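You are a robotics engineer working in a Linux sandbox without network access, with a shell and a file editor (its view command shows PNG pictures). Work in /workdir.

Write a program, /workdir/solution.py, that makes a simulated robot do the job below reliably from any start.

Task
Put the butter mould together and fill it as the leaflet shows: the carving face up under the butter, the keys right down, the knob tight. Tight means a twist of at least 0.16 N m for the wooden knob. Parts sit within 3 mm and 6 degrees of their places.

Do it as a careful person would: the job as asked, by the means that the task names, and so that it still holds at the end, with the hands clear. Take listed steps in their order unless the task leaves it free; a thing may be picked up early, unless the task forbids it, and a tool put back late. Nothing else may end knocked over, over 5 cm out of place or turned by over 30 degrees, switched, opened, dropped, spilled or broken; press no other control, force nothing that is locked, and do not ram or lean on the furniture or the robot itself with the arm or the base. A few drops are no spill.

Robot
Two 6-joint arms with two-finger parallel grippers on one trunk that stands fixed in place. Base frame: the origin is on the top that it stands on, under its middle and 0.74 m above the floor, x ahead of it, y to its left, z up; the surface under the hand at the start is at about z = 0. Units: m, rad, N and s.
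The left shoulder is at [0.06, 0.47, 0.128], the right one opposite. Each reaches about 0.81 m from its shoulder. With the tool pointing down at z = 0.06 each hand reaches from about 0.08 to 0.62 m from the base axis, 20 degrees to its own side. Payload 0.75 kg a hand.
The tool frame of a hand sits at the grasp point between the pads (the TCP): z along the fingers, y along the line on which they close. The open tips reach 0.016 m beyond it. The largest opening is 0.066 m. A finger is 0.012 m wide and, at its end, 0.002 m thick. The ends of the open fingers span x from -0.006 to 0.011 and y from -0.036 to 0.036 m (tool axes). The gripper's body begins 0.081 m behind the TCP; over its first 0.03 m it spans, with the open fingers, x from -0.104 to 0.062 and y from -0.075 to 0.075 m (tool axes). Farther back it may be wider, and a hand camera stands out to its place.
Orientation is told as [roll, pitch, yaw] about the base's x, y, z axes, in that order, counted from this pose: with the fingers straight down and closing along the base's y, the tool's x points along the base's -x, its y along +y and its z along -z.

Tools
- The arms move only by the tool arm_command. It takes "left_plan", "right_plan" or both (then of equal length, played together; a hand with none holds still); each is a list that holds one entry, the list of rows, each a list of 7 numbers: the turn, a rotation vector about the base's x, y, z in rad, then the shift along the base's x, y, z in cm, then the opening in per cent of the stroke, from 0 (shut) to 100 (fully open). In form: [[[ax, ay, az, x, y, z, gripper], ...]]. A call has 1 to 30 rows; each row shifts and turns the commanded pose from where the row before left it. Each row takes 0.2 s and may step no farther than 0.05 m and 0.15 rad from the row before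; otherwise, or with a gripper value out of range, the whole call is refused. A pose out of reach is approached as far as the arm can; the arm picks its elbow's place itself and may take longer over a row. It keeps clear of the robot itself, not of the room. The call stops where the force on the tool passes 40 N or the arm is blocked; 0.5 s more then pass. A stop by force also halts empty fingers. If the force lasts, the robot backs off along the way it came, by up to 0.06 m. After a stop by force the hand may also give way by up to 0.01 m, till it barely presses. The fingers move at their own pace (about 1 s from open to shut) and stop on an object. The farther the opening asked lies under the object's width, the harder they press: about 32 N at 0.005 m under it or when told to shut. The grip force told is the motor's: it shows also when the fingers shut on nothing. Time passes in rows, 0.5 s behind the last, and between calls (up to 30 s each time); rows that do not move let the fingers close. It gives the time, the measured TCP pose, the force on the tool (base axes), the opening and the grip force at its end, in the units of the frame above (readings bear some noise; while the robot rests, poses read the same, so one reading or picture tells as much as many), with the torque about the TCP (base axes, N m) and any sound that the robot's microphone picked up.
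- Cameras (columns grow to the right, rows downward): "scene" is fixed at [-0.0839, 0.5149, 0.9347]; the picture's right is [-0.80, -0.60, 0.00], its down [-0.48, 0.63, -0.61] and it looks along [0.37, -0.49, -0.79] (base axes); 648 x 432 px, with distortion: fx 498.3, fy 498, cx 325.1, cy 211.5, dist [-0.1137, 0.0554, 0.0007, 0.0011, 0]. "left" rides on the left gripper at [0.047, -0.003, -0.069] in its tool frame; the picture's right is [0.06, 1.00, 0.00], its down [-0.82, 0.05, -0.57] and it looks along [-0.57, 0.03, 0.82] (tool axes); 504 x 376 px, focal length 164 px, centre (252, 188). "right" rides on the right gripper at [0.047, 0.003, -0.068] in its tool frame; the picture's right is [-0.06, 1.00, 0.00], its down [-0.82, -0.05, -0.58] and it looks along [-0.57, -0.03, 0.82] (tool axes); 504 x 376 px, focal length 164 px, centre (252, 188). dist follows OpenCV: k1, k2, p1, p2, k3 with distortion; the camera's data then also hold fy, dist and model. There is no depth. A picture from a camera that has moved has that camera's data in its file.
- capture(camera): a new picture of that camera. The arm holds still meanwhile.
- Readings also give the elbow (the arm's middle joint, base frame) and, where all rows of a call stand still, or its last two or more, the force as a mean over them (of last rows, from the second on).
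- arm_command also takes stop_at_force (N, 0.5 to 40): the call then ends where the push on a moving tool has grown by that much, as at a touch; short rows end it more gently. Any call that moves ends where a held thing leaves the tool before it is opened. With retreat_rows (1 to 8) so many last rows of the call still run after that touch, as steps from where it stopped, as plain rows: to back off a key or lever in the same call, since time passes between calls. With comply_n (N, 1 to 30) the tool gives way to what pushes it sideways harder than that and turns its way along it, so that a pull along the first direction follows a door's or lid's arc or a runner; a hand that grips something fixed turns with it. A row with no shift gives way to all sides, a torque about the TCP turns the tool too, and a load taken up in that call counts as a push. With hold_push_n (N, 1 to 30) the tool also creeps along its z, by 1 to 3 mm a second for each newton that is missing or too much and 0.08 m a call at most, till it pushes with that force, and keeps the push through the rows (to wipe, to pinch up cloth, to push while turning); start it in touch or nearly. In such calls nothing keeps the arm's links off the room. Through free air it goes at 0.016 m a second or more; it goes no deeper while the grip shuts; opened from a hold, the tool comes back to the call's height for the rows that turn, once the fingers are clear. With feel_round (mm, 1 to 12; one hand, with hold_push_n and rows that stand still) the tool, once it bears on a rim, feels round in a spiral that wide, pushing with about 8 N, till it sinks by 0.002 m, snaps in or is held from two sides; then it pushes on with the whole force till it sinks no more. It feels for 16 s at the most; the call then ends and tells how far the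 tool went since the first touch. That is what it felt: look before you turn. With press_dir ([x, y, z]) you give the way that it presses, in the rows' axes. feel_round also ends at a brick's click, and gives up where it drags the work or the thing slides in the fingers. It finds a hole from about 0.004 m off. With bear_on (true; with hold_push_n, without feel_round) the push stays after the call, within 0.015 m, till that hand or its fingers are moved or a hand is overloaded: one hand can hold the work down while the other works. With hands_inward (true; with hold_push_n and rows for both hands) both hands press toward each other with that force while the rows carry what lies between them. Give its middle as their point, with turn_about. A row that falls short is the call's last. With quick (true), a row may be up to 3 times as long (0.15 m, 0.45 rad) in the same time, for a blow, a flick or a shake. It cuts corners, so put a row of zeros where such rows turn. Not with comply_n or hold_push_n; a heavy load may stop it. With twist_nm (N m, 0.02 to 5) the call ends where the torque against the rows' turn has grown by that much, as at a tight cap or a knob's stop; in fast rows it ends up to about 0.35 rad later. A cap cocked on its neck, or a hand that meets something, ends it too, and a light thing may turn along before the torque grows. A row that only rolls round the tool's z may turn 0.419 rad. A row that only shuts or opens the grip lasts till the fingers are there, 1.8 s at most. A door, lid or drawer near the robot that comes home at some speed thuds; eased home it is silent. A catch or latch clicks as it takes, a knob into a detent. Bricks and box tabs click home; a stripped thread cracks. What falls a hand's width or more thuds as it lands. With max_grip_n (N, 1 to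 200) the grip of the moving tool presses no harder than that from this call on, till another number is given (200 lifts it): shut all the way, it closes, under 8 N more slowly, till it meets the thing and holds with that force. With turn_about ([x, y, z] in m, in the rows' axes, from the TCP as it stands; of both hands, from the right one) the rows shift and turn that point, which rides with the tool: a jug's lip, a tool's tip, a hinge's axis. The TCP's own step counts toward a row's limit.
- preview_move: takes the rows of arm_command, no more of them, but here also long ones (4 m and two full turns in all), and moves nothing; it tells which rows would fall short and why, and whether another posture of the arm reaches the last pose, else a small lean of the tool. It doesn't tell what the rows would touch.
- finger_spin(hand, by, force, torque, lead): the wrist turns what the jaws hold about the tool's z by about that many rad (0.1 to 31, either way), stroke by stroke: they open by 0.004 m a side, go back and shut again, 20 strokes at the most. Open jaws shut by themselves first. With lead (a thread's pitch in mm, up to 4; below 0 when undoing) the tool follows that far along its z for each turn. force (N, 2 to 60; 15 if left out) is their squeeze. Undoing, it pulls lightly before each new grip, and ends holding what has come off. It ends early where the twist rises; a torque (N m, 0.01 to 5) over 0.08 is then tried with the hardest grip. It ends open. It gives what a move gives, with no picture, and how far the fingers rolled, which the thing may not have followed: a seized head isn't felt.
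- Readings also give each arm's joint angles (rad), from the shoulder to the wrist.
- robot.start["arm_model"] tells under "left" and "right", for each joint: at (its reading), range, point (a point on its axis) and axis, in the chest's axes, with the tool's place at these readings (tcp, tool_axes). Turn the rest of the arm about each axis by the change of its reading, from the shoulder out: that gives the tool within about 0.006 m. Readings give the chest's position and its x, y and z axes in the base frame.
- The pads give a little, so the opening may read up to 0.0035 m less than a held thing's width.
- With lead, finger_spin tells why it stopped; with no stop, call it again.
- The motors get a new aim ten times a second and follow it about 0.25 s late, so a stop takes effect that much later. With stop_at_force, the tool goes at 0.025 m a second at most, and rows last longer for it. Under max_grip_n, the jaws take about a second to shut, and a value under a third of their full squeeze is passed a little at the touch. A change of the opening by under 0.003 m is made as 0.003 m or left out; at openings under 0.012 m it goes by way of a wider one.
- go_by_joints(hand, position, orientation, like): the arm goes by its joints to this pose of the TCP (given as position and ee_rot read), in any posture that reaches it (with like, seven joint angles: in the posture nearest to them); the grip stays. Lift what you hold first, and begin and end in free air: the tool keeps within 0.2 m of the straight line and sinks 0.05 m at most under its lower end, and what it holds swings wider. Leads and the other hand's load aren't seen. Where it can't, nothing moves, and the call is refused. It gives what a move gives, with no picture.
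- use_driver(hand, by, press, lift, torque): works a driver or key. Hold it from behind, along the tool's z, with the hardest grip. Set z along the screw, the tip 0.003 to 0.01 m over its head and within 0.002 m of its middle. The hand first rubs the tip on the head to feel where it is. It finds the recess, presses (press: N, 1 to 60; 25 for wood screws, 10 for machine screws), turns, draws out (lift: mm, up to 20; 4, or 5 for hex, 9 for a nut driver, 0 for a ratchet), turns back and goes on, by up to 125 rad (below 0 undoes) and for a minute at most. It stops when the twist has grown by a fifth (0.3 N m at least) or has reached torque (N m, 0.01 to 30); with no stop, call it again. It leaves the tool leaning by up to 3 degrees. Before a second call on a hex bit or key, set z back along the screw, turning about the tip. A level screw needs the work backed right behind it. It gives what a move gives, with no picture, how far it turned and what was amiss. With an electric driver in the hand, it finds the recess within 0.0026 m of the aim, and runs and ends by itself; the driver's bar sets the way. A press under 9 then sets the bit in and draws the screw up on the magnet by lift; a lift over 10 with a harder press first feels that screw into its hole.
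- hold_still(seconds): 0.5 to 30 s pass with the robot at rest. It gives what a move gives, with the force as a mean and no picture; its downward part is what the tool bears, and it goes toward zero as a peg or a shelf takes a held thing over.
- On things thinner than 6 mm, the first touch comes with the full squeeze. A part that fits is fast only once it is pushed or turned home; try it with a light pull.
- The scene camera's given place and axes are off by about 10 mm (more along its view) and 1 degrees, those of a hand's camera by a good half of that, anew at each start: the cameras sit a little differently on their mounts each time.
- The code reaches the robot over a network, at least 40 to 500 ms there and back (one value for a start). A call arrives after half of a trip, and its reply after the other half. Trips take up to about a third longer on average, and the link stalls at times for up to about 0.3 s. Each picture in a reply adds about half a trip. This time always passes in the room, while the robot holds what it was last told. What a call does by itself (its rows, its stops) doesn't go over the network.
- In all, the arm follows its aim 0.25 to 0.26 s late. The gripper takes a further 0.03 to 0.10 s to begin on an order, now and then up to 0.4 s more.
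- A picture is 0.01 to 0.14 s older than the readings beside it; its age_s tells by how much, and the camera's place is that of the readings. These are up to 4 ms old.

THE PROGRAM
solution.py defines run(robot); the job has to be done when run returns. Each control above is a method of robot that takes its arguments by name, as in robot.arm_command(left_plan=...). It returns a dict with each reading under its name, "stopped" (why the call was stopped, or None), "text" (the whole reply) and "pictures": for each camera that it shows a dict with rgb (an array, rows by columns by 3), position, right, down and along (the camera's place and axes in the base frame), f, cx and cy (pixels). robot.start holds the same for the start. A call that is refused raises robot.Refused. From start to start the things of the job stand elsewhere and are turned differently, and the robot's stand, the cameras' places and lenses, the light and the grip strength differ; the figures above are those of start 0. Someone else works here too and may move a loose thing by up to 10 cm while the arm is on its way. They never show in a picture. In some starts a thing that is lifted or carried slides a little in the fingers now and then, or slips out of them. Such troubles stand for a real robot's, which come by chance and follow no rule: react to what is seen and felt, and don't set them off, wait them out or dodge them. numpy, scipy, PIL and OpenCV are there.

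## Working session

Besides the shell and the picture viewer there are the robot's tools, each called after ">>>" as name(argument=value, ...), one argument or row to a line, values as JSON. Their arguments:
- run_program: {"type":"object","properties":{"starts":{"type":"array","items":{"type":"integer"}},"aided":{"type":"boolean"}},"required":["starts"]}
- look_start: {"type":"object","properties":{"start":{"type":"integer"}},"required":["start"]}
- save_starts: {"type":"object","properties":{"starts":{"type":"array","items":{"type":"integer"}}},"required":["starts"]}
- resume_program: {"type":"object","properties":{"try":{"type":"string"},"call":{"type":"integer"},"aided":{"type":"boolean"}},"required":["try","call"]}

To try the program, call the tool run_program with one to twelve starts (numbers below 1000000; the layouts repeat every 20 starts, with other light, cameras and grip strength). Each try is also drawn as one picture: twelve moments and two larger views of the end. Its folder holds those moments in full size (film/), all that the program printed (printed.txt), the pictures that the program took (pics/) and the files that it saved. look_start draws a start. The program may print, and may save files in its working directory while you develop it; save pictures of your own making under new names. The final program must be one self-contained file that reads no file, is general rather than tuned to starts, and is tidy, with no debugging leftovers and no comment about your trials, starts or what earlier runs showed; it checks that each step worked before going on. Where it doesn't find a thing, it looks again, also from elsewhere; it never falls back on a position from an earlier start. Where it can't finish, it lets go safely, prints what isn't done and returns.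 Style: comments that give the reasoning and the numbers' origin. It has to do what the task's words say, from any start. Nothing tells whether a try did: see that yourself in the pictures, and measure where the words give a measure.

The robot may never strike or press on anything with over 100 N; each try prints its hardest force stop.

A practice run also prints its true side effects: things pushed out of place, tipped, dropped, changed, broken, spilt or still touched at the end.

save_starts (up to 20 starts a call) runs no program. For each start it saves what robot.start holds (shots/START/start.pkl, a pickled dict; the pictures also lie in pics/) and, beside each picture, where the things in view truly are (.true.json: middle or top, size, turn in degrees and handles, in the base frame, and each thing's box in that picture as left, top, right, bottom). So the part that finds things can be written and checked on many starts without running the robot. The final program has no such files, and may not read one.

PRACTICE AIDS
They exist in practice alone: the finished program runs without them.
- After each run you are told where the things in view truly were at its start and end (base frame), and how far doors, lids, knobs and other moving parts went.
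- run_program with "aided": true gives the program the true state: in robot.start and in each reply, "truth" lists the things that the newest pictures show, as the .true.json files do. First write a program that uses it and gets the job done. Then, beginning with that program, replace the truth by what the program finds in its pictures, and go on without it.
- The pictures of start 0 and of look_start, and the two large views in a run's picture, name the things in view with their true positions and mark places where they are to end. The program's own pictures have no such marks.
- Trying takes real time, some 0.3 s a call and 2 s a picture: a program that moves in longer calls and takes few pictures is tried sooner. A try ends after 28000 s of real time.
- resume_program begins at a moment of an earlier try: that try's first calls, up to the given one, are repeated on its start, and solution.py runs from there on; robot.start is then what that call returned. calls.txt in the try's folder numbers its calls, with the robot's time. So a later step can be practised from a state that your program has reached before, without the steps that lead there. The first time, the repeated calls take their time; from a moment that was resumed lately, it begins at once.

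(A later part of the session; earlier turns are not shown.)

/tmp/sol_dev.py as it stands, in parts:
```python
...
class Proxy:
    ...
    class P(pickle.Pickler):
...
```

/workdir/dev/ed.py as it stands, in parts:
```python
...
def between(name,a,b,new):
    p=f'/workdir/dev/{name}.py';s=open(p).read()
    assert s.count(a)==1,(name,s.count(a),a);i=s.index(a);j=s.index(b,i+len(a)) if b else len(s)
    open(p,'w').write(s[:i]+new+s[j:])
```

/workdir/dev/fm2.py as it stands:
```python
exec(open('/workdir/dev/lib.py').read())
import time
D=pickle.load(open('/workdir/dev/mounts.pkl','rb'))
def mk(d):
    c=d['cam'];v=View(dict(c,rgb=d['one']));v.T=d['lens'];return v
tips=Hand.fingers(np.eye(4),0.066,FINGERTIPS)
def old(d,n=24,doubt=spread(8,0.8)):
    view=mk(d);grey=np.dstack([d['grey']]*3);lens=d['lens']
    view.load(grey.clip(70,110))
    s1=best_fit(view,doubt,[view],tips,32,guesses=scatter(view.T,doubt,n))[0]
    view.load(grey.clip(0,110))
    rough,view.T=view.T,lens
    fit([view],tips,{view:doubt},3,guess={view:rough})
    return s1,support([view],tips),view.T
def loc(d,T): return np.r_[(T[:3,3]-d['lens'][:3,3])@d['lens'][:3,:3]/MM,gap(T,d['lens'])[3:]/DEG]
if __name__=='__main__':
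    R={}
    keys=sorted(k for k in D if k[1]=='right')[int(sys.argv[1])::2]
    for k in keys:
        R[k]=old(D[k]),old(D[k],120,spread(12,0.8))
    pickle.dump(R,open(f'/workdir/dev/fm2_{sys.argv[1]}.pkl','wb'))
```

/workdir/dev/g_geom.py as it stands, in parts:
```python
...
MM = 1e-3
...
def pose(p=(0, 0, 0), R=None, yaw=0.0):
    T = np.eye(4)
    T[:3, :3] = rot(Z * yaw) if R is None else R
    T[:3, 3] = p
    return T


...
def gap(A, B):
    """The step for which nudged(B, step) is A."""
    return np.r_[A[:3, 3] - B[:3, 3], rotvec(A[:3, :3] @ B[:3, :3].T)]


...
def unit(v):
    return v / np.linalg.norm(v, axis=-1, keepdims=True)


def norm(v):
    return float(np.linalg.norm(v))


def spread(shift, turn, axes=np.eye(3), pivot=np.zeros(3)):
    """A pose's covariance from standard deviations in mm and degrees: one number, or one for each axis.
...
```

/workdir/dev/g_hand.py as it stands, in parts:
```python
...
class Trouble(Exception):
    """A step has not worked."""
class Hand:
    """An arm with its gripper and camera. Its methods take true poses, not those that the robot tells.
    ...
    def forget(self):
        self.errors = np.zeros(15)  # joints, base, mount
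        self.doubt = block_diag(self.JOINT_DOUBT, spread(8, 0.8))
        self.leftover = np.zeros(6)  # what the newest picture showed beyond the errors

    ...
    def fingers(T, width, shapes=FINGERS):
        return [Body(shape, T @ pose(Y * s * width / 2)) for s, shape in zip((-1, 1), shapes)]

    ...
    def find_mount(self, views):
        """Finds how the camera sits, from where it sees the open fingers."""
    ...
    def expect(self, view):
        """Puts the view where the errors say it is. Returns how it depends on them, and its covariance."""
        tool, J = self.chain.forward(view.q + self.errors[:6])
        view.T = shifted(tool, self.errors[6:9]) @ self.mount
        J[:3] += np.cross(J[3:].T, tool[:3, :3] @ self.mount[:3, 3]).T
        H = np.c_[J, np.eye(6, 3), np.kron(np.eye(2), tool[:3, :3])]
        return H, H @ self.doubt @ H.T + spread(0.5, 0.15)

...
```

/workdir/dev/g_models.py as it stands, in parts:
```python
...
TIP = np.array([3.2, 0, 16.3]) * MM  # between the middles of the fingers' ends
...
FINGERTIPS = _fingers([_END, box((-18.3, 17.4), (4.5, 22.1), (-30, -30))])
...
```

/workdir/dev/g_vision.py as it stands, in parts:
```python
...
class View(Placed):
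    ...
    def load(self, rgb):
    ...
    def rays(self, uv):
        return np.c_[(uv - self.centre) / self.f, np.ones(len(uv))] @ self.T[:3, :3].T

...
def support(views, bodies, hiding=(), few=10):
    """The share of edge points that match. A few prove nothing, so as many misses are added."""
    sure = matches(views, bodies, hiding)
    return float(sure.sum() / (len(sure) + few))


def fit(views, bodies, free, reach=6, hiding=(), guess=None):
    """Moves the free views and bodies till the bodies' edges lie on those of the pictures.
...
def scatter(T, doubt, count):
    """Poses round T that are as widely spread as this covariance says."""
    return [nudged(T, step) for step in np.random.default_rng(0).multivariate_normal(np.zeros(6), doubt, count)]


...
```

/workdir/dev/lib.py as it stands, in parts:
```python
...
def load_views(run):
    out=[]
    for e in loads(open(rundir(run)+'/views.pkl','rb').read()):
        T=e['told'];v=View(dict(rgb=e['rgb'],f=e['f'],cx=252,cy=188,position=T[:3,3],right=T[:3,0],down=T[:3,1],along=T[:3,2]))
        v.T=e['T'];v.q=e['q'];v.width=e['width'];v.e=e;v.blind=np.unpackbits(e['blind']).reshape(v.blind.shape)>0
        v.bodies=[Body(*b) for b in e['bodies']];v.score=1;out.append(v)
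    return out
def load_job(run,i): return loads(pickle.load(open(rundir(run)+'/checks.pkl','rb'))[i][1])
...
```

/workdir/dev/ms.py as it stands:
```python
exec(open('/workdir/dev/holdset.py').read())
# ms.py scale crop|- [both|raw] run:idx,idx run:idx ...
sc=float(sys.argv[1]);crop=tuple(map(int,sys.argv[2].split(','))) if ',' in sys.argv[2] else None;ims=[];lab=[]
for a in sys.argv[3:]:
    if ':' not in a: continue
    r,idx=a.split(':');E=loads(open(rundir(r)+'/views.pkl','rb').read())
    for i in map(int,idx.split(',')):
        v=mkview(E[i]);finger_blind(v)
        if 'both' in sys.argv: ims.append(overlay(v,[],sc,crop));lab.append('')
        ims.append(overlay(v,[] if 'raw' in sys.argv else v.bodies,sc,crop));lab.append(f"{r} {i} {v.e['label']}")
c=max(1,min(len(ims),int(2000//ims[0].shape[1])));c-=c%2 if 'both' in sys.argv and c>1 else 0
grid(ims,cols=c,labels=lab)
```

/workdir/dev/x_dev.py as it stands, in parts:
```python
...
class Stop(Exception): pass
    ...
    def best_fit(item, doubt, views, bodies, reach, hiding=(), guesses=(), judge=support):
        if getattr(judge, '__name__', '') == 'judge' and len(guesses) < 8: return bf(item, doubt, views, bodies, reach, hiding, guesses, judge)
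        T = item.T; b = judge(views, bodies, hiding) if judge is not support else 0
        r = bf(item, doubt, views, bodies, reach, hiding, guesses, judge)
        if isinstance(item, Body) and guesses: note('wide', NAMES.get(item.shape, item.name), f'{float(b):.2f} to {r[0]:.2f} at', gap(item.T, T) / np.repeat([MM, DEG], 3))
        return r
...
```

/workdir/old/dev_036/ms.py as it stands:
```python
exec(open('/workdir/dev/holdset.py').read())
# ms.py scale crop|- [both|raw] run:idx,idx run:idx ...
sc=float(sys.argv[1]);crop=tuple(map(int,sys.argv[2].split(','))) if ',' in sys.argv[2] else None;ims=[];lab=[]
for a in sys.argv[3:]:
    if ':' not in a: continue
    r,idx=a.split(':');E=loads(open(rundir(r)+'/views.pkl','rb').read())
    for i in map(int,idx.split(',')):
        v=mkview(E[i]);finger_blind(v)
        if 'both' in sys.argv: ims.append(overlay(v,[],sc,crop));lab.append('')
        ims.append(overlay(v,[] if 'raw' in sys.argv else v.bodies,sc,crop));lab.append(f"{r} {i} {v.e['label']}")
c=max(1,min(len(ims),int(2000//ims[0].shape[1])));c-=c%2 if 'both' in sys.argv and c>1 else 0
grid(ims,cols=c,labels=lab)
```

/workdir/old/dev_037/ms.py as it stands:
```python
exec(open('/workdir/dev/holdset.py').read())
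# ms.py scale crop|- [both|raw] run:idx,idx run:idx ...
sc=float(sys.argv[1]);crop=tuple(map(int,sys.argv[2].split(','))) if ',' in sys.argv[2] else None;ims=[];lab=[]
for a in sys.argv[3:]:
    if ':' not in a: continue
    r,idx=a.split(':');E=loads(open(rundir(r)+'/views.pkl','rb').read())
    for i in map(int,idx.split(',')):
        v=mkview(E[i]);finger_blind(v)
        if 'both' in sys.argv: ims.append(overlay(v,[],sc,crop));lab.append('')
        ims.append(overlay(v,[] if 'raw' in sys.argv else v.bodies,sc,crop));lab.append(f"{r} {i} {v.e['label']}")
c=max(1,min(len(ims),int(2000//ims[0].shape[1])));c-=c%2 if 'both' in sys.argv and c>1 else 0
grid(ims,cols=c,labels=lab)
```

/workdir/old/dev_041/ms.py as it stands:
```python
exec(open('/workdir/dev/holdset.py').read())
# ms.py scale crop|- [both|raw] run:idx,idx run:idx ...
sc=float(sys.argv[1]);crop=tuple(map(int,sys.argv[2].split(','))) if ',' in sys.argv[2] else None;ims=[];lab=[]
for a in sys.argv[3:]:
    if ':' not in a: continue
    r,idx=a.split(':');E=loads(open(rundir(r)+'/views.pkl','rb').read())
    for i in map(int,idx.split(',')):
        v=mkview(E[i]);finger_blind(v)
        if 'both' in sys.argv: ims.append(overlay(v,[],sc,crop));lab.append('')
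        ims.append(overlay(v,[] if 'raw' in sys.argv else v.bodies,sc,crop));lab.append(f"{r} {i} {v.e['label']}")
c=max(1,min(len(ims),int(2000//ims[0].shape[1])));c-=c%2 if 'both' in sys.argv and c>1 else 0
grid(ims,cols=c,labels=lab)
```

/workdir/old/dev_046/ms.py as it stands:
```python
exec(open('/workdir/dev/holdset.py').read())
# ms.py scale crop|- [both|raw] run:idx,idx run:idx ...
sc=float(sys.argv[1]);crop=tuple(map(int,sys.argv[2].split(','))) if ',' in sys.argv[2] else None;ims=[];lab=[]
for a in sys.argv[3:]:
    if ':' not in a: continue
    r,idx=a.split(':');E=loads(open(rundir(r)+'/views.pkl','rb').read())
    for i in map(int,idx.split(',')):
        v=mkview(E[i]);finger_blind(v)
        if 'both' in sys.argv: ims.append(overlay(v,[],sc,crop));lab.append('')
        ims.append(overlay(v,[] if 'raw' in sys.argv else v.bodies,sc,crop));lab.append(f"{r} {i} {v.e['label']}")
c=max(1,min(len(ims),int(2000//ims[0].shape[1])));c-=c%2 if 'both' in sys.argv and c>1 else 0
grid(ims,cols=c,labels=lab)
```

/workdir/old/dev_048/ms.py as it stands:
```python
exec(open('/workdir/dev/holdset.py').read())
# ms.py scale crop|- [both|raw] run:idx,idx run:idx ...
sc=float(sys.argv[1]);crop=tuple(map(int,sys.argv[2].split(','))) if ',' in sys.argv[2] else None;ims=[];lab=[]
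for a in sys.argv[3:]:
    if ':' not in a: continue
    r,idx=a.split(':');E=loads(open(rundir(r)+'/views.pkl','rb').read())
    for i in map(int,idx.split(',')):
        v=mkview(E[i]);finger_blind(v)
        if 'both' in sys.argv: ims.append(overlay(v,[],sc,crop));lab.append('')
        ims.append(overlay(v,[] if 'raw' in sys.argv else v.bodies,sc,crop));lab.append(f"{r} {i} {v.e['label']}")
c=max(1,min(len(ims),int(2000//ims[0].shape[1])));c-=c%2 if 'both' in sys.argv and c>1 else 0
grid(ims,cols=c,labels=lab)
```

View /workdir/pics/a.png

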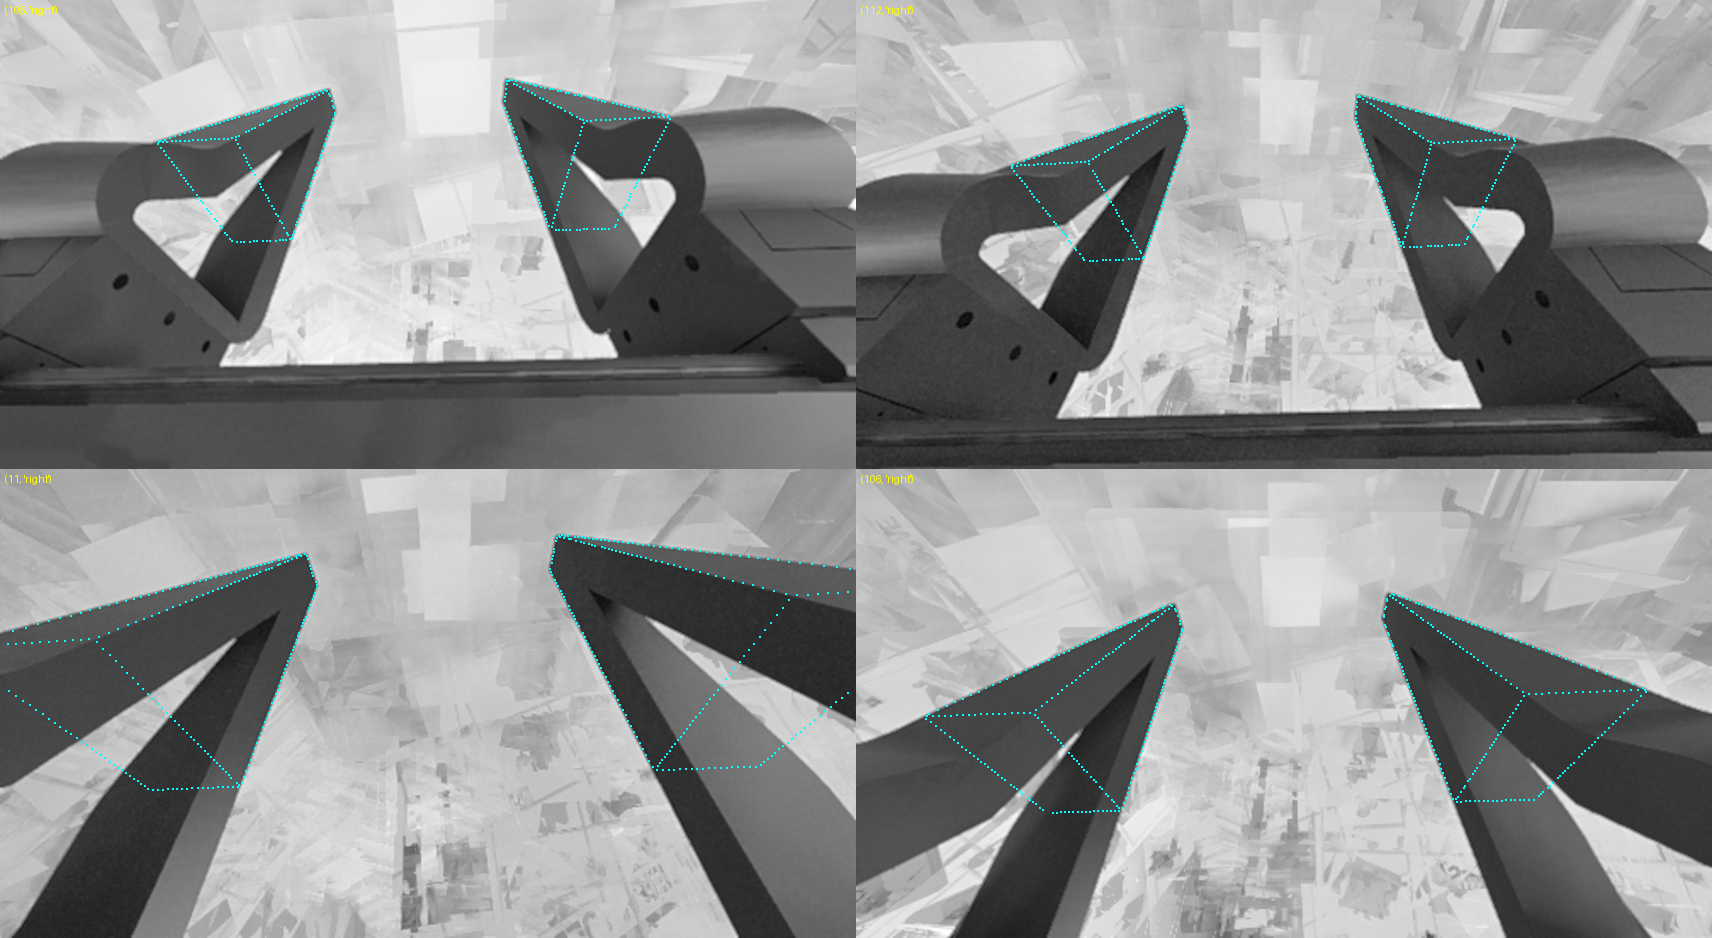

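```bash
cd /workdir && export OMP_NUM_THREADS=1 OPENBLAS_NUM_THREADS=1 && cat > dev/fm5.py <<'EOF'
exec(open('/workdir/dev/fm2.py').read().split("if __name__")[0])
j=load_job('049_start105',1);h=j.right;d=D[105,'right']
V=[v for v in load_views('049_start105') if v.e['side']=='right' and 'survey' in v.e['label']];print(len(V),[v.width for v in V])
print(np.array([loc(d,T) for T in h.lenses])[:12])
for lens in (h.lens,d['lens']):
    view=mk(d);grey=np.dstack([np.sort([v.rgb.mean(2) for v in V],axis=0)[-2]]*3);doubt=spread(8,.8)
    view.load(grey.clip(70,110));out=[]
    for T in [lens,*scatter(lens,doubt,24)]:
        view.T=lens;fit([view],tips,{view:doubt},32,guess={view:T});out.append(np.r_[support([view],tips)*100,loc(d,view.T)[:3]])
    print(np.array(sorted(out,key=lambda o:-o[0]))[:8].round(0).T)
EOF
python3 dev/fm5.py
```

```text
9 [0.0659, 0.0659, 0.0659, 0.0659, 0.0659, 0.0659, 0.0659, 0.0659, 0.0659]
[[ 0.09 -1.72  1.09 -0.1  -0.04  0.03]
 [-0.15 -1.9   1.08 -0.05 -0.07  0.05]
 [-0.51 -1.78  0.84  0.05 -0.11  0.01]
 [-0.23 -1.39  0.95  0.04 -0.12  0.04]
 [ 0.29 -2.06  0.89 -0.03 -0.08  0.04]
 [ 0.2  -2.05  0.85 -0.02 -0.11  0.06]
 [-0.33 -2.3   0.77 -0.    0.08  0.02]
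 [ 0.19 -2.28  0.99 -0.02 -0.05  0.01]
 [-0.27 -1.54  1.    0.01 -0.12  0.09]
 [ 0.37 -1.86  0.93  0.03 -0.05  0.07]]
[[32. 29. 29. 29. 29. 29. 29. 27.]
 [ 9.  6.  6.  6.  6.  6.  6. -0.]
 [ 2.  5.  5.  5.  5.  5.  5.  1.]
 [ 1.  2.  2.  2.  2.  2.  2.  9.]]
[[ 38.  29.  29.  29.  29.  29.  29.  29.]
 [  4.   6.   6.   6.   6.   6.   6.   6.]
 [  6.   5.   5.   5.   5.   5.   5.   5.]
 [-12.   2.   2.   2.   2.   2.   2.   2.]]
```

```bash
cd /workdir && export OMP_NUM_THREADS=1 OPENBLAS_NUM_THREADS=1 && cat > dev/fm6.py <<'EOF'
exec(open('/workdir/dev/fm2.py').read().split("if __name__")[0])
R={}
for n in ('0','1','l0','l1'): R.update(pickle.load(open(f'/workdir/dev/fm2_{n}.pkl','rb')))
def new(d,thr=90):
    view=mk(d);lens=d['lens'];doubt=spread(8,.8);grey=d['grey']
    dark=cv2.morphologyEx((grey<thr).astype(np.uint8),cv2.MORPH_OPEN,np.ones((3,3)))
    labels=cv2.connectedComponents(dark)[1]
    v,u=np.nonzero(labels==np.bincount(labels[dark>0]).argmax())
    A=[];b=[]
    for s in (-1,1):
        half=np.flatnonzero(s*(u-view.centre[0])>0)
        k=half[np.argmin(v[half]+0.7*s*u[half])]
        ray=unit(view.rays(np.array([[u[k],v[k]]]))[0]);P=np.eye(3)-np.outer(ray,ray)
        A.append(P);b.append(P@(np.array([8.2,s*34,16.3])*MM))
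    eye=np.linalg.lstsq(np.vstack(A),np.concatenate(b),rcond=None)[0]
    rough=pose(eye,lens[:3,:3])
    view.load(np.dstack([grey]*3).clip(0,110))
    fit([view],tips,{view:doubt},8,guess={view:rough})
    return rough,support([view],tips),view.T
for thr in (70,90,110):
  E=[];F=[];S=[]
  for k in sorted(D):
    r,s,T=new(D[k],thr);ref=R[k][0][2];e=loc(D[k],r)-loc(D[k],ref);f=loc(D[k],T)-loc(D[k],ref);E.append(e);F.append(f);S.append(s)
    if norm(f[:3])>0.7: print(k,e[:3],f,s)
  print(thr,np.mean(E,0)[:3],np.std(E,0)[:3],np.abs(E).max(0)[:3],np.abs(F).max(0),min(S))
print(np.percentile([np.percentile(D[k]['grey'][:80],1) for k in D],[0,5,50]),np.percentile([np.percentile(D[k]['grey'][240:300,:60],50) for k in D],[50,95,100]))
EOF
python3 dev/fm6.py | tail -40
```

```text
Traceback (most recent call last):
  File "/workdir/dev/fm6.py", line 23, in <module>
    r,s,T=new(D[k],thr);ref=R[k][0][2];e=loc(D[k],r)-loc(D[k],ref);f=loc(D[k],T)-loc(D[k],ref);E.append(e);F.append(f);S.append(s)
          ~~~^^^^^^^^^^
  File "/workdir/dev/fm6.py", line 12, in new
    k=half[np.argmin(v[half]+0.7*s*u[half])]
           ~~~~~~~~~^^^^^^^^^^^^^^^^^^^^^^^
ValueError: attempt to get argmin of an empty sequence
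```

```bash
cd /workdir && export OMP_NUM_THREADS=1 OPENBLAS_NUM_THREADS=1 && python3 - <<'EOF'
s=open('/workdir/dev/fm6.py').read()
a=s.index("    dark=cv2");b=s.index("        ray=unit")
s=s[:a]+'''    A=[];b=[]
    for s in (-1,1):
        dark=(grey<thr)&(s*(np.arange(view.size[0])-view.centre[0])>0)
        labels=cv2.connectedComponents(dark.astype(np.uint8))[1]
        v,u=np.nonzero(labels==np.bincount(labels[dark]).argmax())
        k=np.argmin(v+0.7*s*u)
'''+s[b:]
open('/workdir/dev/fm6.py','w').write(s)
EOF
python3 dev/fm6.py | tail -40
```

```text
70 [-0.05  0.1  -2.37] [0.75 0.57 0.59] [1.96 2.29 3.98] [0.25 0.15 0.26 0.11 0.07 0.09] 0.44881506133722043
90 [-0.03  0.29 -2.67] [0.74 0.58 0.66] [1.74 2.6  4.31] [0.25 0.15 0.29 0.11 0.08 0.09] 0.44995582046460325
(16, 'right') [-21.06  15.77  34.59] [-20.02  15.68  33.44   0.19  -0.14  -0.26] 0.15893984226844043
(32, 'left') [ 2.82  9.14 -6.85] [-0.55  6.43 -6.09 -0.2   0.28 -0.2 ] 0.2428503180173988
(34, 'left') [-10.25  -0.6  -31.46] [-10.21  -0.96 -29.44   0.2    0.28   0.81] 0.16692267687808482
(50, 'left') [-2.92  6.8  -3.85] [-0.64  6.38 -5.84 -0.15  0.4  -0.23] 0.23516172576331074
(52, 'left') [2.57 2.94 8.13] [-0.16 -0.05  7.   -0.43  0.39 -1.32] 0.32301354079834715
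(84, 'right') [ -4.29   1.37 -11.16] [-4.68  3.07 -8.96  0.31  0.13 -1.45] 0.35582404187874284
(111, 'right') [-15.16   3.5   52.55] [-14.28   6.81  47.69   0.39   0.13  -0.74] 0.11153964860117165
110 [-0.27  0.66 -2.56] [2.28 1.56 5.67] [21.06 15.77 52.55] [20.02 15.68 47.69  0.43  0.4   1.45] 0.11153964860117165
[ 77.    91.77 109.  ] [ 39.67 180.13 211.  ]
```

```bash
cd /workdir && export OMP_NUM_THREADS=1 OPENBLAS_NUM_THREADS=1 && cat > /tmp/e1.py <<'EOF'
exec(open('/workdir/dev/ed.py').read())
between('g_hand','    def find_mount(self, views):','    def expect(self, view):','''    def find_mount(self, views):
        """Finds how the camera sits, from where it sees the open fingers."""
        # The room changes from picture to picture, so the brightest of each pixel leaves only them dark.
        grey = np.sort([v.rgb.mean(2) for v in views], axis=0)[-2]
        view = copy.copy(views[0])
        view.T, tips = self.lens, self.fingers(np.eye(4), view.width, FINGERTIPS)
        view.load(np.dstack([grey.clip(0, 110)] * 3))
        guesses = [self._sight(view, grey < level) for level in (60, 75, 90)]
        score, doubt = best_fit(view, self.doubt[9:, 9:], [view], tips, 8, guesses=guesses)
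        if score < 0.4:  # half of the model's edges lie within the dark fingers, so a right fit has 0.5
            raise Trouble(f"the {self.side} camera does not make out the fingers")
        self.errors[9:], self.doubt[9:, 9:] = gap(view.T, self.lens), doubt + spread(0.4, 0.15)

    @staticmethod
    def _sight(view, dark):
        """Moves the view to where the rays through the upper inner corners of both dark fingers meet."""
        across, goals = [], []
        for side in (-1, 1):
            half = dark & (side * (np.arange(view.size[0]) - view.centre[0]) > 0)
            labels = cv2.connectedComponents(half.astype(np.uint8))[1]
            v, u = np.nonzero(labels == np.bincount(labels[half], minlength=1).argmax())
            ray = unit(view.rays(np.c_[u, v][[np.argmin(v + 0.7 * side * u)]])[0])
            across.append(np.eye(3) - np.outer(ray, ray))
            goals.append(across[-1] @ (TIP + 5 * MM * X + side * view.width / 2 * Y))
        return pose(np.linalg.lstsq(np.vstack(across), np.concatenate(goals), rcond=None)[0], view.T[:3, :3])

''')
EOF
cat dev/ed.py; python3 /tmp/e1.py; grep -n "def find_mount" -A32 dev/g_hand.py | tail -8; cat > dev/fm7.py <<'EOF'
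exec(open('/workdir/dev/fm2.py').read().split("if __name__")[0])
R={}
for n in ('0','1','l0','l1'): R.update(pickle.load(open(f'/workdir/dev/fm2_{n}.pkl','rb')))
F=[]
for k in sorted(D):
    d=D[k];h=Hand.__new__(Hand);h.side=k[1];h.lens=d['lens'];h.forget();v=mk(d);v.width=.066;v.rgb=np.dstack([d['grey']]*3)
    h.find_mount([v,v]);F.append(loc(d,h.mount)-loc(d,R[k][0][2]))
print(np.abs(F).max(0))
EOF
python3 dev/fm7.py; python3 dev/lk.py 049_start106 12,13,15 kn pr now | grep -v plan | cut -c1-210 | grep -v "travel"
```

```text
def sub(name,old,new):
    p=f'/workdir/dev/{name}.py';s=open(p).read()
    assert s.count(old)==1,(name,s.count(old),old[:70]);open(p,'w').write(s.replace(old,new))
def between(name,a,b,new):
    p=f'/workdir/dev/{name}.py';s=open(p).read()
    assert s.count(a)==1,(name,s.count(a),a);i=s.index(a);j=s.index(b,i+len(a)) if b else len(s)
    open(p,'w').write(s[:i]+new+s[j:])
262-
263-    def expect(self, view):
264-        """Puts the view where the errors say it is. Returns how it depends on them, and its covariance."""
265-        tool, J = self.chain.forward(view.q + self.errors[:6])
266-        view.T = shifted(tool, self.errors[6:9]) @ self.mount
267-        J[:3] += np.cross(J[3:].T, tool[:3, :3] @ self.mount[:3, 3]).T
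268-        H = np.c_[J, np.eye(6, 3), np.kron(np.eye(2), tool[:3, :3])]
269-        return H, H @ self.doubt @ H.T + spread(0.5, 0.15)
[0.2  0.16 0.31 0.09 0.09 0.05]
504 ===== 12 knob
507 look#144 0.78 | knob 0.52 at [161.8 -272.9 -0.5] [53 -47 -73.5]
508 move r off [0.2 2.4 0.1] [0.6 0.4 0.2] q2 2.3 tw -0.1 w 52.1
509 look#145 0.81 | knob 0.47 at [161.9 -273.1 -0.5] [53 -46.9 -73.4]
510 move r off [-1 0.9 0] [0.3 0.2 0] q2 2.3 tw 0 w 52.1
511 grip 0 -> 34.2 33
512 move r off [-1.2 1.8 1] [0.8 0.2 0.1] q2 2.3 tw 0 w 34.2
513 true wooden [472 -258 63] -91 1;
513 look#146 0.84 | 0.38 tips [0.4 -1.6 24.4] [9.9 -0.1 -0.4]
516 true wooden [200 20 166] -5 53;
516 look#147 0.78 | 0.26 tips [0.4 -1.6 24.4] [9.9 -0.1 -0.4] | mould 0.80 at [0.1 -0.2 -0.3] | now [-133.1 10.7 120.9] [12.3 -3 -0.1] | pr [1 0.2 -0.4 -0.2 0.5 0.1]
517 bring miss [-0.6 -1.5 1.4] now [-134.4 1.5 4.6] [0.1 -0.2 -0.2] trim [0 0 0]
518 true wooden [200 17 51] -3 65;
518 look#148 0.67 | 0.32 tips [0.4 -1.6 24.4] [9.9 -0.1 -0.4] | mould 0.69 at [-0.1 -0.4 -0.1] | now [-134.5 2.4 4.2] [0.2 -0.1 -0.2] | pr [0 0 0 0 0 0]
519 bring miss [-0.1 -0.3 0.9] now [-134.9 0.3 -14.9] [-0.1 0.2 -0.2] trim [0 0 0]
520 true wooden [199 16 32] -3 66;
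520 look#149 0.68 | 0.24 tips [0.4 -1.6 24.4] [9.9 -0.1 -0.4] | mould 0.68 at [-0.2 -0.5 -0.2] | now [-135.2 0.9 -14.9] [-0.2 0.5 -0.1] | pr [0 0 0 0 0 0]
521 bring miss [0.1 -0.5 2.4] now [-135.1 0.5 -20.4] [0 0.2 0] trim [0 0 0]
522 bring miss [0 1.4 3.3] now [-135 -1.4 -25.3] [-0.2 0 -0.1] trim [0 0 0]
523 bring miss [0.4 -0.2 -0.7] now [-135.4 0.2 -24.3] [0.2 0.1 -0.1] trim [0 0 0]
524 true wooden [198 16 22] -3 65;
524 look#150 0.66 | 0.26 tips [0.4 -1.6 24.4] [9.9 -0.1 -0.4]
525 relax r [0.1 0.2 1.2]
526 grip 52 -> 52.4 0.1
527 move r off [-1 -0.9 -2.4] [-0.1 0.1 -0.1] q2 0.9 tw 0 w 52.4
528 true wooden [194 63 17] 19 180;
528 look#151 0.71 | knob 0.10 at [-135.6 1.1 -24] [0.5 -0.1 0.1]
528 TROUBLE the knob is not where it was
529 grip 62 -> 62.3 0
530 move r off [-0.4 -0.1 -1.4] [0.1 0 -0.1] q2 0.7 tw 0 w 62.3
531 ===== 13 search
534 look#152 0.81
536 look#153 0.80
539 look#154 0.77
539 locate knob True 0.77 at [-140.4 47.6 -31.4] [0.2 0.5 -1.1] 3
541 ===== 15 knob
544 look#156 0.77 | knob 0.63 at [-141 47.6 -32.1] [0.1 0.4 -1.1]
545 move l off [0.1 -0.7 1.1] [-0.4 0 0] q2 1.7 tw 0 w 53.6
546 look#157 0.72 | knob 0.56 at [-141.2 47.4 -32.8] [0.1 0.4 -1.1]
547 move l off [-0.2 -0.5 -0.9] [-0.1 0 0] q2 1.7 tw 0 w 53.6
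548 grip 0 -> 34.2 33.7
549 move l off [-0.9 0.7 -2.3] [0.4 0.3 0.1] q2 1.7 tw 0 w 34.2
550 true wooden [193 63 49] 19 180;
550 look#158 0.77 | 0.63 tips [0.1 3.2 22.6] [0 -0.2 0]
553 true wooden [335 15 168] -160 180;
553 look#159 0.81 | 0.52 tips [-0.1 -3.2 22.5] [0 0.2 0] | mould 0.81 at [0.5 0.1 -0.1] | now [-0.1 0.5 118.6] [0 -0.3 -0.2] | pr [0.3 0.2 0.1 -0.3 0.1 0.2]
555 true wooden [334 14 171] -160 179;
555 look#160 0.81 | 0.51 tips [-0.1 -3.2 22.5] [0 0.2 0] | mould 0.80 at [0.5 0.1 -0.1] | now [-0.8 -1.1 121.2] [0 0 -0.6] | pr [0.4 0.1 0 -0.3 0 0.1]
556 bring miss [1.1 1.2 2.9] now [-0.7 -0.9 100.1] [0 0 -0.6] trim [0 0 0]
557 true wooden [334 14 149] -160 179;
557 look#161 0.83 | 0.50 tips [-0.1 -3.2 22.5] [0 0.2 0] | mould 0.81 at [0.4 0.1 0] | now [-1.3 -0.9 99.9] [-0.1 0.1 -0.7] | pr [0.4 0.2 0.3 -0.2 0 0.1]
558 bring miss [0.6 0.6 0.5] now [-0.2 -0.3 99.8] [0 -0.1 -0.4] trim [0 0 0]
559 bring miss [1.2 0.9 1] now [-0.7 -0.7 96.8] [0 0.3 -0.4] trim [0 0 0]
560 bring miss [-1.1 0.1 2.9] now [1.5 0.1 92.4] [0 0.1 -0.3] trim [0.7 0.5 0]
561 bring miss [-0.6 -0.2 2.8] now [1 0.5 90] [0.1 0.1 -0.4] trim [0.1 0.6 0]
562 bring miss [-0.2 -0.7 3.1] now [0.6 1 88] [0.1 0.1 -0.4] trim [0.1 0.6 0]
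563 bring miss [-0.1 -0.3 2.9] now [0.5 0.5 86.4] [0 0.1 -0.4] trim [0.1 0.6 0]
564 bring miss [-0.1 -0.1 1.3] now [0.5 0.3 86.2] [-0.1 0.1 -0.3] trim [0.1 0.6 0]
565 true wooden [335 15 136] -160 179;
565 look#162 0.82 | 0.48 tips [-0.1 -3.2 22.5] [0 0.2 0] | mould 0.81 at [0.4 0.2 0.1] | now [-0.1 0 86.5] [-0.1 0.1 -0.5] | pr [0.4 0.1 0.3 -0.2 0 0]
567 move l off [0.2 -1.1 -2] [0 -0.2 0] q2 0.9 tw 0 w 34.2
568 true wooden [335 14 135] -98 180;
568 look#163 0.81 | 0.50 tips [-0.1 -3.2 22.5] [0 0.2 0] | mould 0.85 at [0.6 0.7 0.1] | now [0.7 -0.8 84.6] [0.1 0 61.4] | pr [0.5 0 -0.7 0.2 1.4 -0.1]
568 thread True [0.2 -1 2.6] [('presser', [0.3, 0, 0.1]), ('wooden', [0.3, 0, 0.1])]
568 entered [0.1 0.6 0]
569 relax l [0.9 -0.3 -0.1]
570 grip 52 -> 52.4 0
572 roll -5.2 shifted [-0.5 -1 1] tw -0.1 w 52.4
573 true wooden [335 14 132] -98 180;
573 look#164 0.78 | mould 0.83 at [0.8 0.3 0.1] | pr [0.4 0.1 0.3 -0.1 0 0.1] | kn [0.4 0.5 1 0 0 0]
575 move l off [-1.3 -0.5 -1.9] [0.1 0 -0.1] q2 0.9 tw 0 w 52.4
576 relax l [0.3 -0.6 0.9]
577 move l off [-1 -1.1 -1.2] [-0.1 0 0.1] q2 0.9 tw 0 w 52.4
578 relax l [-0.1 -0.1 1.6]
578 poised [-0.7 -0.7 0.8]
579 grip 0 -> 20.9 10.4
579 TROUBLE the knob is not on the stud
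580 grip 31 -> 30.8 0
581 move l off [0 0.2 -0.2] [0.1 -0.1 0] q2 0.7 tw 0 w 31.2
```

```bash
cd /workdir && export OMP_NUM_THREADS=1 OPENBLAS_NUM_THREADS=1 && grep -h "locate knob" runs/04[49]*/log.txt | cut -c1-100 | sed 's/  */ /g'; python3 dev/lk.py 049_start112 12,13,15,16,18 looks | grep -v "plan\|relax\|roll\|poised" | cut -c1-150 | head -70; grep -n "^KNOB" -B3 -A6 dev/g_models.py
```

```text
[43 103s] locate knob True 0.85 at [ 107.39 -286.05 -12.09] [ 0.02 0.01 -2.83] 9
[43 106s] locate knob True 0.83 at [ 137.76 -275.54 -12.66] [ 0.03 0.28 -1.82] 9
[43 98s] locate knob True 0.85 at [ 105.68 -275.6 -12.56] [-0.19 0.05 -0.92] 9
[43 98s] locate knob True 0.83 at [ 137.52 -275.25 -13.39] [0. 0.46 2.82] 9
[43 100s] locate knob True 0.83 at [ 137.47 -275.7 -12.25] [-0.16 0.1 0.11] 9
[43 114s] locate knob True 0.83 at [ 137.42 -275.47 -12.8 ] [ 0.1 0.44 -3.47] 9
[43 104s] locate knob True 0.85 at [ 61.25 -274.78 -12.61] [-0.47 -0.49 -5.06] 9
[43 102s] locate knob True 0.84 at [ 121.01 -282.14 -13.16] [ 0.19 -0.09 -0.64] 9
[599 1086s] locate knob True 0.84 at [ 139.56 -203.04 -12.39] [ 0.87 0.07 -0.99] 3
[43 102s] locate knob True 0.84 at [ 137.5 -275.43 -12.42] [0.05 0.16 0.26] 9
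[43 98s] locate knob True 0.84 at [ 137.89 -275.31 -12.88] [-0.06 0.06 0.74] 9
[43 99s] locate knob True 0.84 at [ 137.58 -275.23 -13.32] [ 0.16 0.16 -1.34] 9
[43 105s] locate knob True 0.82 at [ 158.6 -272.26 -0.87] [ 53.43 -46.3 -72.38] 9
[539 1034s] locate knob True 0.77 at [-140.41 47.56 -31.42] [ 0.19 0.46 -1.05] 3
[589 1151s] locate knob False 0.42 at [ 0.87 0.72 88.93] [-0.02 0.02 61.57] 3
[614 1225s] locate knob False 0.00 at [-0.51 0.27 90.99] [ 0. -0.09 -0. ] 9
[633 1278s] locate knob False 0.44 at [-0.51 0.27 90.99] [ 0. -0.09 -0. ] 9
[643 1311s] locate knob False 0.39 at [-0.51 0.27 90.99] [ 0. -0.09 -0. ] 3
[668 1383s] locate knob False 0.36 at [-0.96 -0.22 92.12] [ 0.02 -0.06 -0. ] 9
[687 1437s] locate knob False 0.44 at [-0.96 -0.22 92.12] [ 0.02 -0.06 -0. ] 9
[697 1472s] locate knob False 0.41 at [-0.96 -0.22 92.12] [ 0.02 -0.06 -0. ] 3
[722 1544s] locate knob False 0.00 at [-1.79 -0.86 88.03] [ 0.01 -0.03 -0. ] 9
[741 1599s] locate knob False 0.44 at [-1.79 -0.86 88.03] [ 0.01 -0.03 -0. ] 9
[751 1634s] locate knob False 0.42 at [-1.79 -0.86 88.03] [ 0.01 -0.03 -0. ] 3
[776 1707s] locate knob False 0.35 at [-0.61 -0.51 87.44] [ 0.01 0. -0. ] 9
[795 1761s] locate knob False 0.43 at [-0.61 -0.51 87.44] [ 0.01 0. -0. ] 9
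[805 1796s] locate knob False 0.42 at [-0.61 -0.51 87.44] [ 0.01 0. -0. ] 3
[830 1870s] locate knob False 0.00 at [-0.42 0.52 87.62] [-0.04 0.03 -0. ] 9
[849 1924s] locate knob False 0.45 at [-0.42 0.52 87.62] [-0.04 0.03 -0. ] 9
[859 1958s] locate knob False 0.47 at [-0.42 0.52 87.62] [-0.04 0.03 -0. ] 3
[884 2031s] locate knob False 0.33 at [-0.82 0.81 90.2 ] [-0.02 -0.07 -0. ] 9
[903 2085s] locate knob False 0.42 at [-0.82 0.81 90.2 ] [-0.02 -0.07 -0. ] 9
[913 2120s] locate knob False 0.42 at [-0.82 0.81 90.2 ] [-0.02 -0.07 -0. ] 3
[938 2193s] locate knob False 0.34 at [-0.46 0.46 91.47] [ 0. -0.06 -0. ] 9
[957 2246s] locate knob False 0.43 at [-0.46 0.46 91.47] [ 0. -0.06 -0. ] 9
[967 2282s] locate knob False 0.41 at [-0.46 0.46 91.47] [ 0. -0.06 -0. ] 3
[992 2354s] locate knob False 0.35 at [-0.92 0.2 91.87] [-0. -0.01 -0. ] 9
[1011 2407s] locate knob False 0.46 at [-0.92 0.2 91.87] [-0. -0.01 -0. ] 9
[43 107s] locate knob True 0.84 at [ 137.75 -275.39 -12.85] [-0.23 0.37 2.29] 9
[43 99s] locate knob True 0.80 at [ 137.53 -274.71 -13.25] [ 0.45 0.48 -2.79] 9
[43 98s] locate knob True 0.81 at [ 103.67 -287.5 -13.14] [-0.08 -0.26 -0.91] 9
[588 1010s] locate knob True 0.76 at [-180.24 94.57 -30.57] [-0.13 0.1 0.48] 3
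[652 1151s] locate knob True 0.53 at [103.1 -2. -4.1] [-67.04 1.53 -2.19] 3
[667 1201s] locate knob True 0.65 at [109.19 16.1 -32.63] [0.08 0.44 0.84] 3
[723 1325s] locate knob False 0.41 at [-1.81 -1.56 89.46] [ 0.02 -0.02 61.17] 3
[748 1393s] locate knob False 0.00 at [-0.56 -1.38 87.09] [ 0.04 -0.07 -0. ] 9
[767 1445s] locate knob False 0.44 at [-0.56 -1.38 87.09] [ 0.04 -0.07 -0. ] 9
[777 1476s] locate knob False 0.39 at [-0.56 -1.38 87.09] [ 0.04 -0.07 -0. ] 3
[802 1546s] locate knob False 0.00 at [-0.57 -1.43 87.21] [ 0.02 -0.09 -0. ] 9
[821 1596s] locate knob False 0.47 at [-0.57 -1.43 87.21] [ 0.02 -0.09 -0. ] 9
[831 1630s] locate knob False 0.43 at [-0.57 -1.43 87.21] [ 0.02 -0.09 -0. ] 3
[856 1699s] locate knob False 0.00 at [-0.51 -1.42 86.89] [ 0.03 -0.06 -0. ] 9
[875 1750s] locate knob False 0.46 at [-0.51 -1.42 86.89] [ 0.03 -0.06 -0. ] 9
[885 1783s] locate knob False 0.44 at [-0.51 -1.42 86.89] [ 0.03 -0.06 -0. ] 3
[944 1929s] locate knob True 0.67 at [-110.52 -20.38 -29.93] [ 0.2 -0.17 -0.3 ] 3
[998 2052s] locate knob True 0.69 at [-121.61 -38.63 -31.76] [-0.28 0.19 -0.41] 3
[43 100s] locate knob True 0.83 at [ 137.7 -275.62 -12.6 ] [-0.01 0.15 0.52] 9
[43 99s] locate knob True 0.84 at [ 137.7 -275.33 -12.7 ] [0.28 0.38 1.82] 9
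[43 99s] locate knob True 0.83 at [ 107.72 -285.5 -12.36] [-0.14 -0.16 2.3 ] 9
549 ===== 12 knob
552 look#151 0.79 | knob 0.76 at [111.2 -285.9 -13.3] [-0.1 -0.2 0.4]
554 look#152 0.78 | knob 0.79 at [111.3 -286 -13.2] [-0.1 -0.2 0.4]
556 grip 0 -> 34.3 32.7
558 true wooden [436 -272 60] -167 0;
558 look#153 0.77 | 0.78 tips [-0.1 4.3 21.8] [0.1 -0.2 0.2]
560 true wooden [196 23 160] -123 13;
560 look#154 0.75 | 0.66 tips [-0.1 4.3 21.8] [0.1 -0.2 0.2] | mould 0.72 at [-2.2 0.6 -1.1] | now [-134.9 8.3 120.5] [10.6 -7.9 44.7]
562 true wooden [196 18 44] -122 0;
562 look#155 0.73 | 0.62 tips [-0.1 4.2 22.2] [0.1 -0.2 0.2] | mould 0.74 at [-2.5 0.2 -1] | now [-136.2 0.6 4.3] [-0.1 0.3 44.8]
564 true wooden [196 19 26] -122 1;
564 look#156 0.68 | 0.57 tips [-0.1 4.2 22.2] [0.1 -0.2 0.2] | mould 0.71 at [-2.3 0.2 -0.9] | now [-136.2 1 -13.6] [0.4 -0.1 44.9]
568 true wooden [196 19 17] -122 1;
568 look#157 0.69 | 0.47 tips [-0.1 4.2 22.2] [0.1 -0.2 0.2]
570 grip 52 -> 52.3 0
572 look#158 0.75 | knob 0.60 at [-136.5 1.4 -23.1] [0.4 -0.5 45]
576 look#159 0.79 | knob 0.62 at [-136.8 0.9 -23.7] [0.4 -0.5 45.1]
578 true wooden [154 113 17] -135 180;
578 look#160 0.75 | knob 0.11 at [-137.2 0.7 -23.8] [0.4 -0.6 45.1]
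578 TROUBLE the knob is not where it was
579 grip 61 -> 61 0.1
581 ===== 13 search
583 look#161 0.80
585 look#162 0.80
588 look#163 0.79
588 locate knob True 0.76 at [-180.2 94.6 -30.6] [-0.1 0.1 0.5] 3
590 ===== 15 knob
593 look#165 0.80 | knob 0.71 at [-181.1 95 -31.4] [-0.2 0.1 0.5]
595 look#166 0.75 | knob 0.64 at [-181.4 94.7 -32.2] [-0.2 0.1 0.7]
597 grip 0 -> 34.3 32.8
599 true wooden [151 114 51] -135 180;
599 look#167 0.76 | 0.62 tips [0.2 2.2 23.5] [-0.2 0 -0.2]
602 true wooden [336 15 165] 44 180;
602 look#168 0.81 | 0.42 tips [-0.3 -2.2 23.5] [0.2 0 0] | mould 0.81 at [-1.4 -0.1 -0.9] | now [3.5 0 116.1] [0.2 -0.2 -0.4]
604 true wooden [333 15 174] 44 180;
604 look#169 0.82 | 0.55 tips [-0.3 -2.2 23.5] [0.2 0 0] | mould 0.82 at [-1.4 0 -0.8] | now [1.1 0.3 124.8] [0 -0.2 -0.6]
606 true wooden [333 15 151] 43 180;
606 look#170 0.81 | 0.50 tips [-0.3 -2.2 23.5] [0.2 0 0] | mould 0.82 at [-1.1 -0.2 -0.9] | now [0.7 0.3 101.4] [0.1 -0.2 -0.7]
614 true wooden [333 15 133] 43 180;
614 look#171 0.80 | 0.53 tips [-0.3 -2.2 23.5] [0.2 0 0] | mould 0.80 at [-1.1 -0.2 -0.8] | now [0.6 0.5 83] [0.3 0.1 -0.9]
617 true wooden [334 14 138] 106 180;
617 look#172 0.82 | 0.47 tips [-0.3 -2.1 23.5] [0.2 0 0] | mould 0.86 at [-1.9 0.1 -0.8] | now [2.4 -1 87.6] [-0.2 0.1 61.5]
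617 thread True [1.4 -1.5 5.6] [('presser', [0.3, 0, 0.1]), ('wooden', [0.3, 0, 0.1])]
617 entered [0.8 0.8 0]
619 grip 52 -> 52.3 0.1
622 true wooden [334 14 132] 106 180;
622 look#173 0.79 | mould 0.83 at [-1.5 0.1 -0.9]
630 grip 0 -> 34.8 9.7
633 grip 52 -> 51.8 0.2
636 true presser [331 14 94] -91 0; wooden [442 29 17] -144 180;
636 look#174 0.72 | mould 0.84 at [-1.6 -0.5 -0.9]
642 grip 0 -> 0 14.4
642 TROUBLE the knob is not on the stud
643 grip 10 -> 10.1 0.1
645 ===== 16 search
647 look#175 0.81
649 look#176 0.81
652 look#177 0.82
652 locate knob True 0.53 at [103.1 -2 -4.1] [-67 1.5 -2.2] 3
654 ===== 18 knob
657 look#179 0.79 | knob 0.17 at [102.8 -2.7 -4.1] [-65 18.8 24.6]
657 TROUBLE the knob is not where it was
658 grip 61 -> 61.4 0
35-_BOSS = turned([(11, 12), (11, 32)]), turned([(3.6, 32), (3.6, 43.3)], 12)  # the presser's, with its stud
36-_FEET = oval(0, 0, 12, 11.2, 11.2, 0) + oval(0, 0, 32, 3.7, 3.7, 0)
37-PRESSER, BOSS = Shape(box(27, 49, (0, 12)), *_BOSS, marks=_FEET), Shape(*_BOSS, marks=_FEET)
38:KNOB = Shape(turned([(10.8, 0), (10.8, 8)]),
39-             turned([(10.8, 8), (17, 15), (17.9, 17), (17.9, 29), (16.9, 31), (14.8, 32.2), (7, 33)]))
40-NAMES = {END_BOARD: "end board", BLOCK: "carved block", SIDE_BOARD: "side board", KEY: "key",
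41-         BUTTER: "butter", PRESSER: "presser", KNOB: "knob"}
42-# One tray holds the side boards between rails; the other has holders for the keys and a sheet of paper.
43-RAILS = [(-100, 70), (-15, 70)]
44-HOLDERS = [(-112.3, y) for y in (125.1, 65.1, 5.1, -54.9)]
```

```bash
cd /workdir && export OMP_NUM_THREADS=1 OPENBLAS_NUM_THREADS=1 && python3 dev/ms.py 1.3 60,0,440,280 raw 049_start112:158,159,160,161,162,165,166,167 049_start106:144,145,149,151; grep -h "true.*wooden" runs/0[34]*/log.txt | grep -o "wooden \[[^;]*;" | awk '{gsub(";","",$NF); if ($NF+0>25) print int($NF/10)*10}' | sort -n | uniq -c | tr '\n' ' '; grep -l "wooden \[[^;]*\] [-0-9]* 1[0-9][0-9];" runs/*/log.txt
```

```text
      1 50      16 60       1 90       3 130      14 170      25 180 
```

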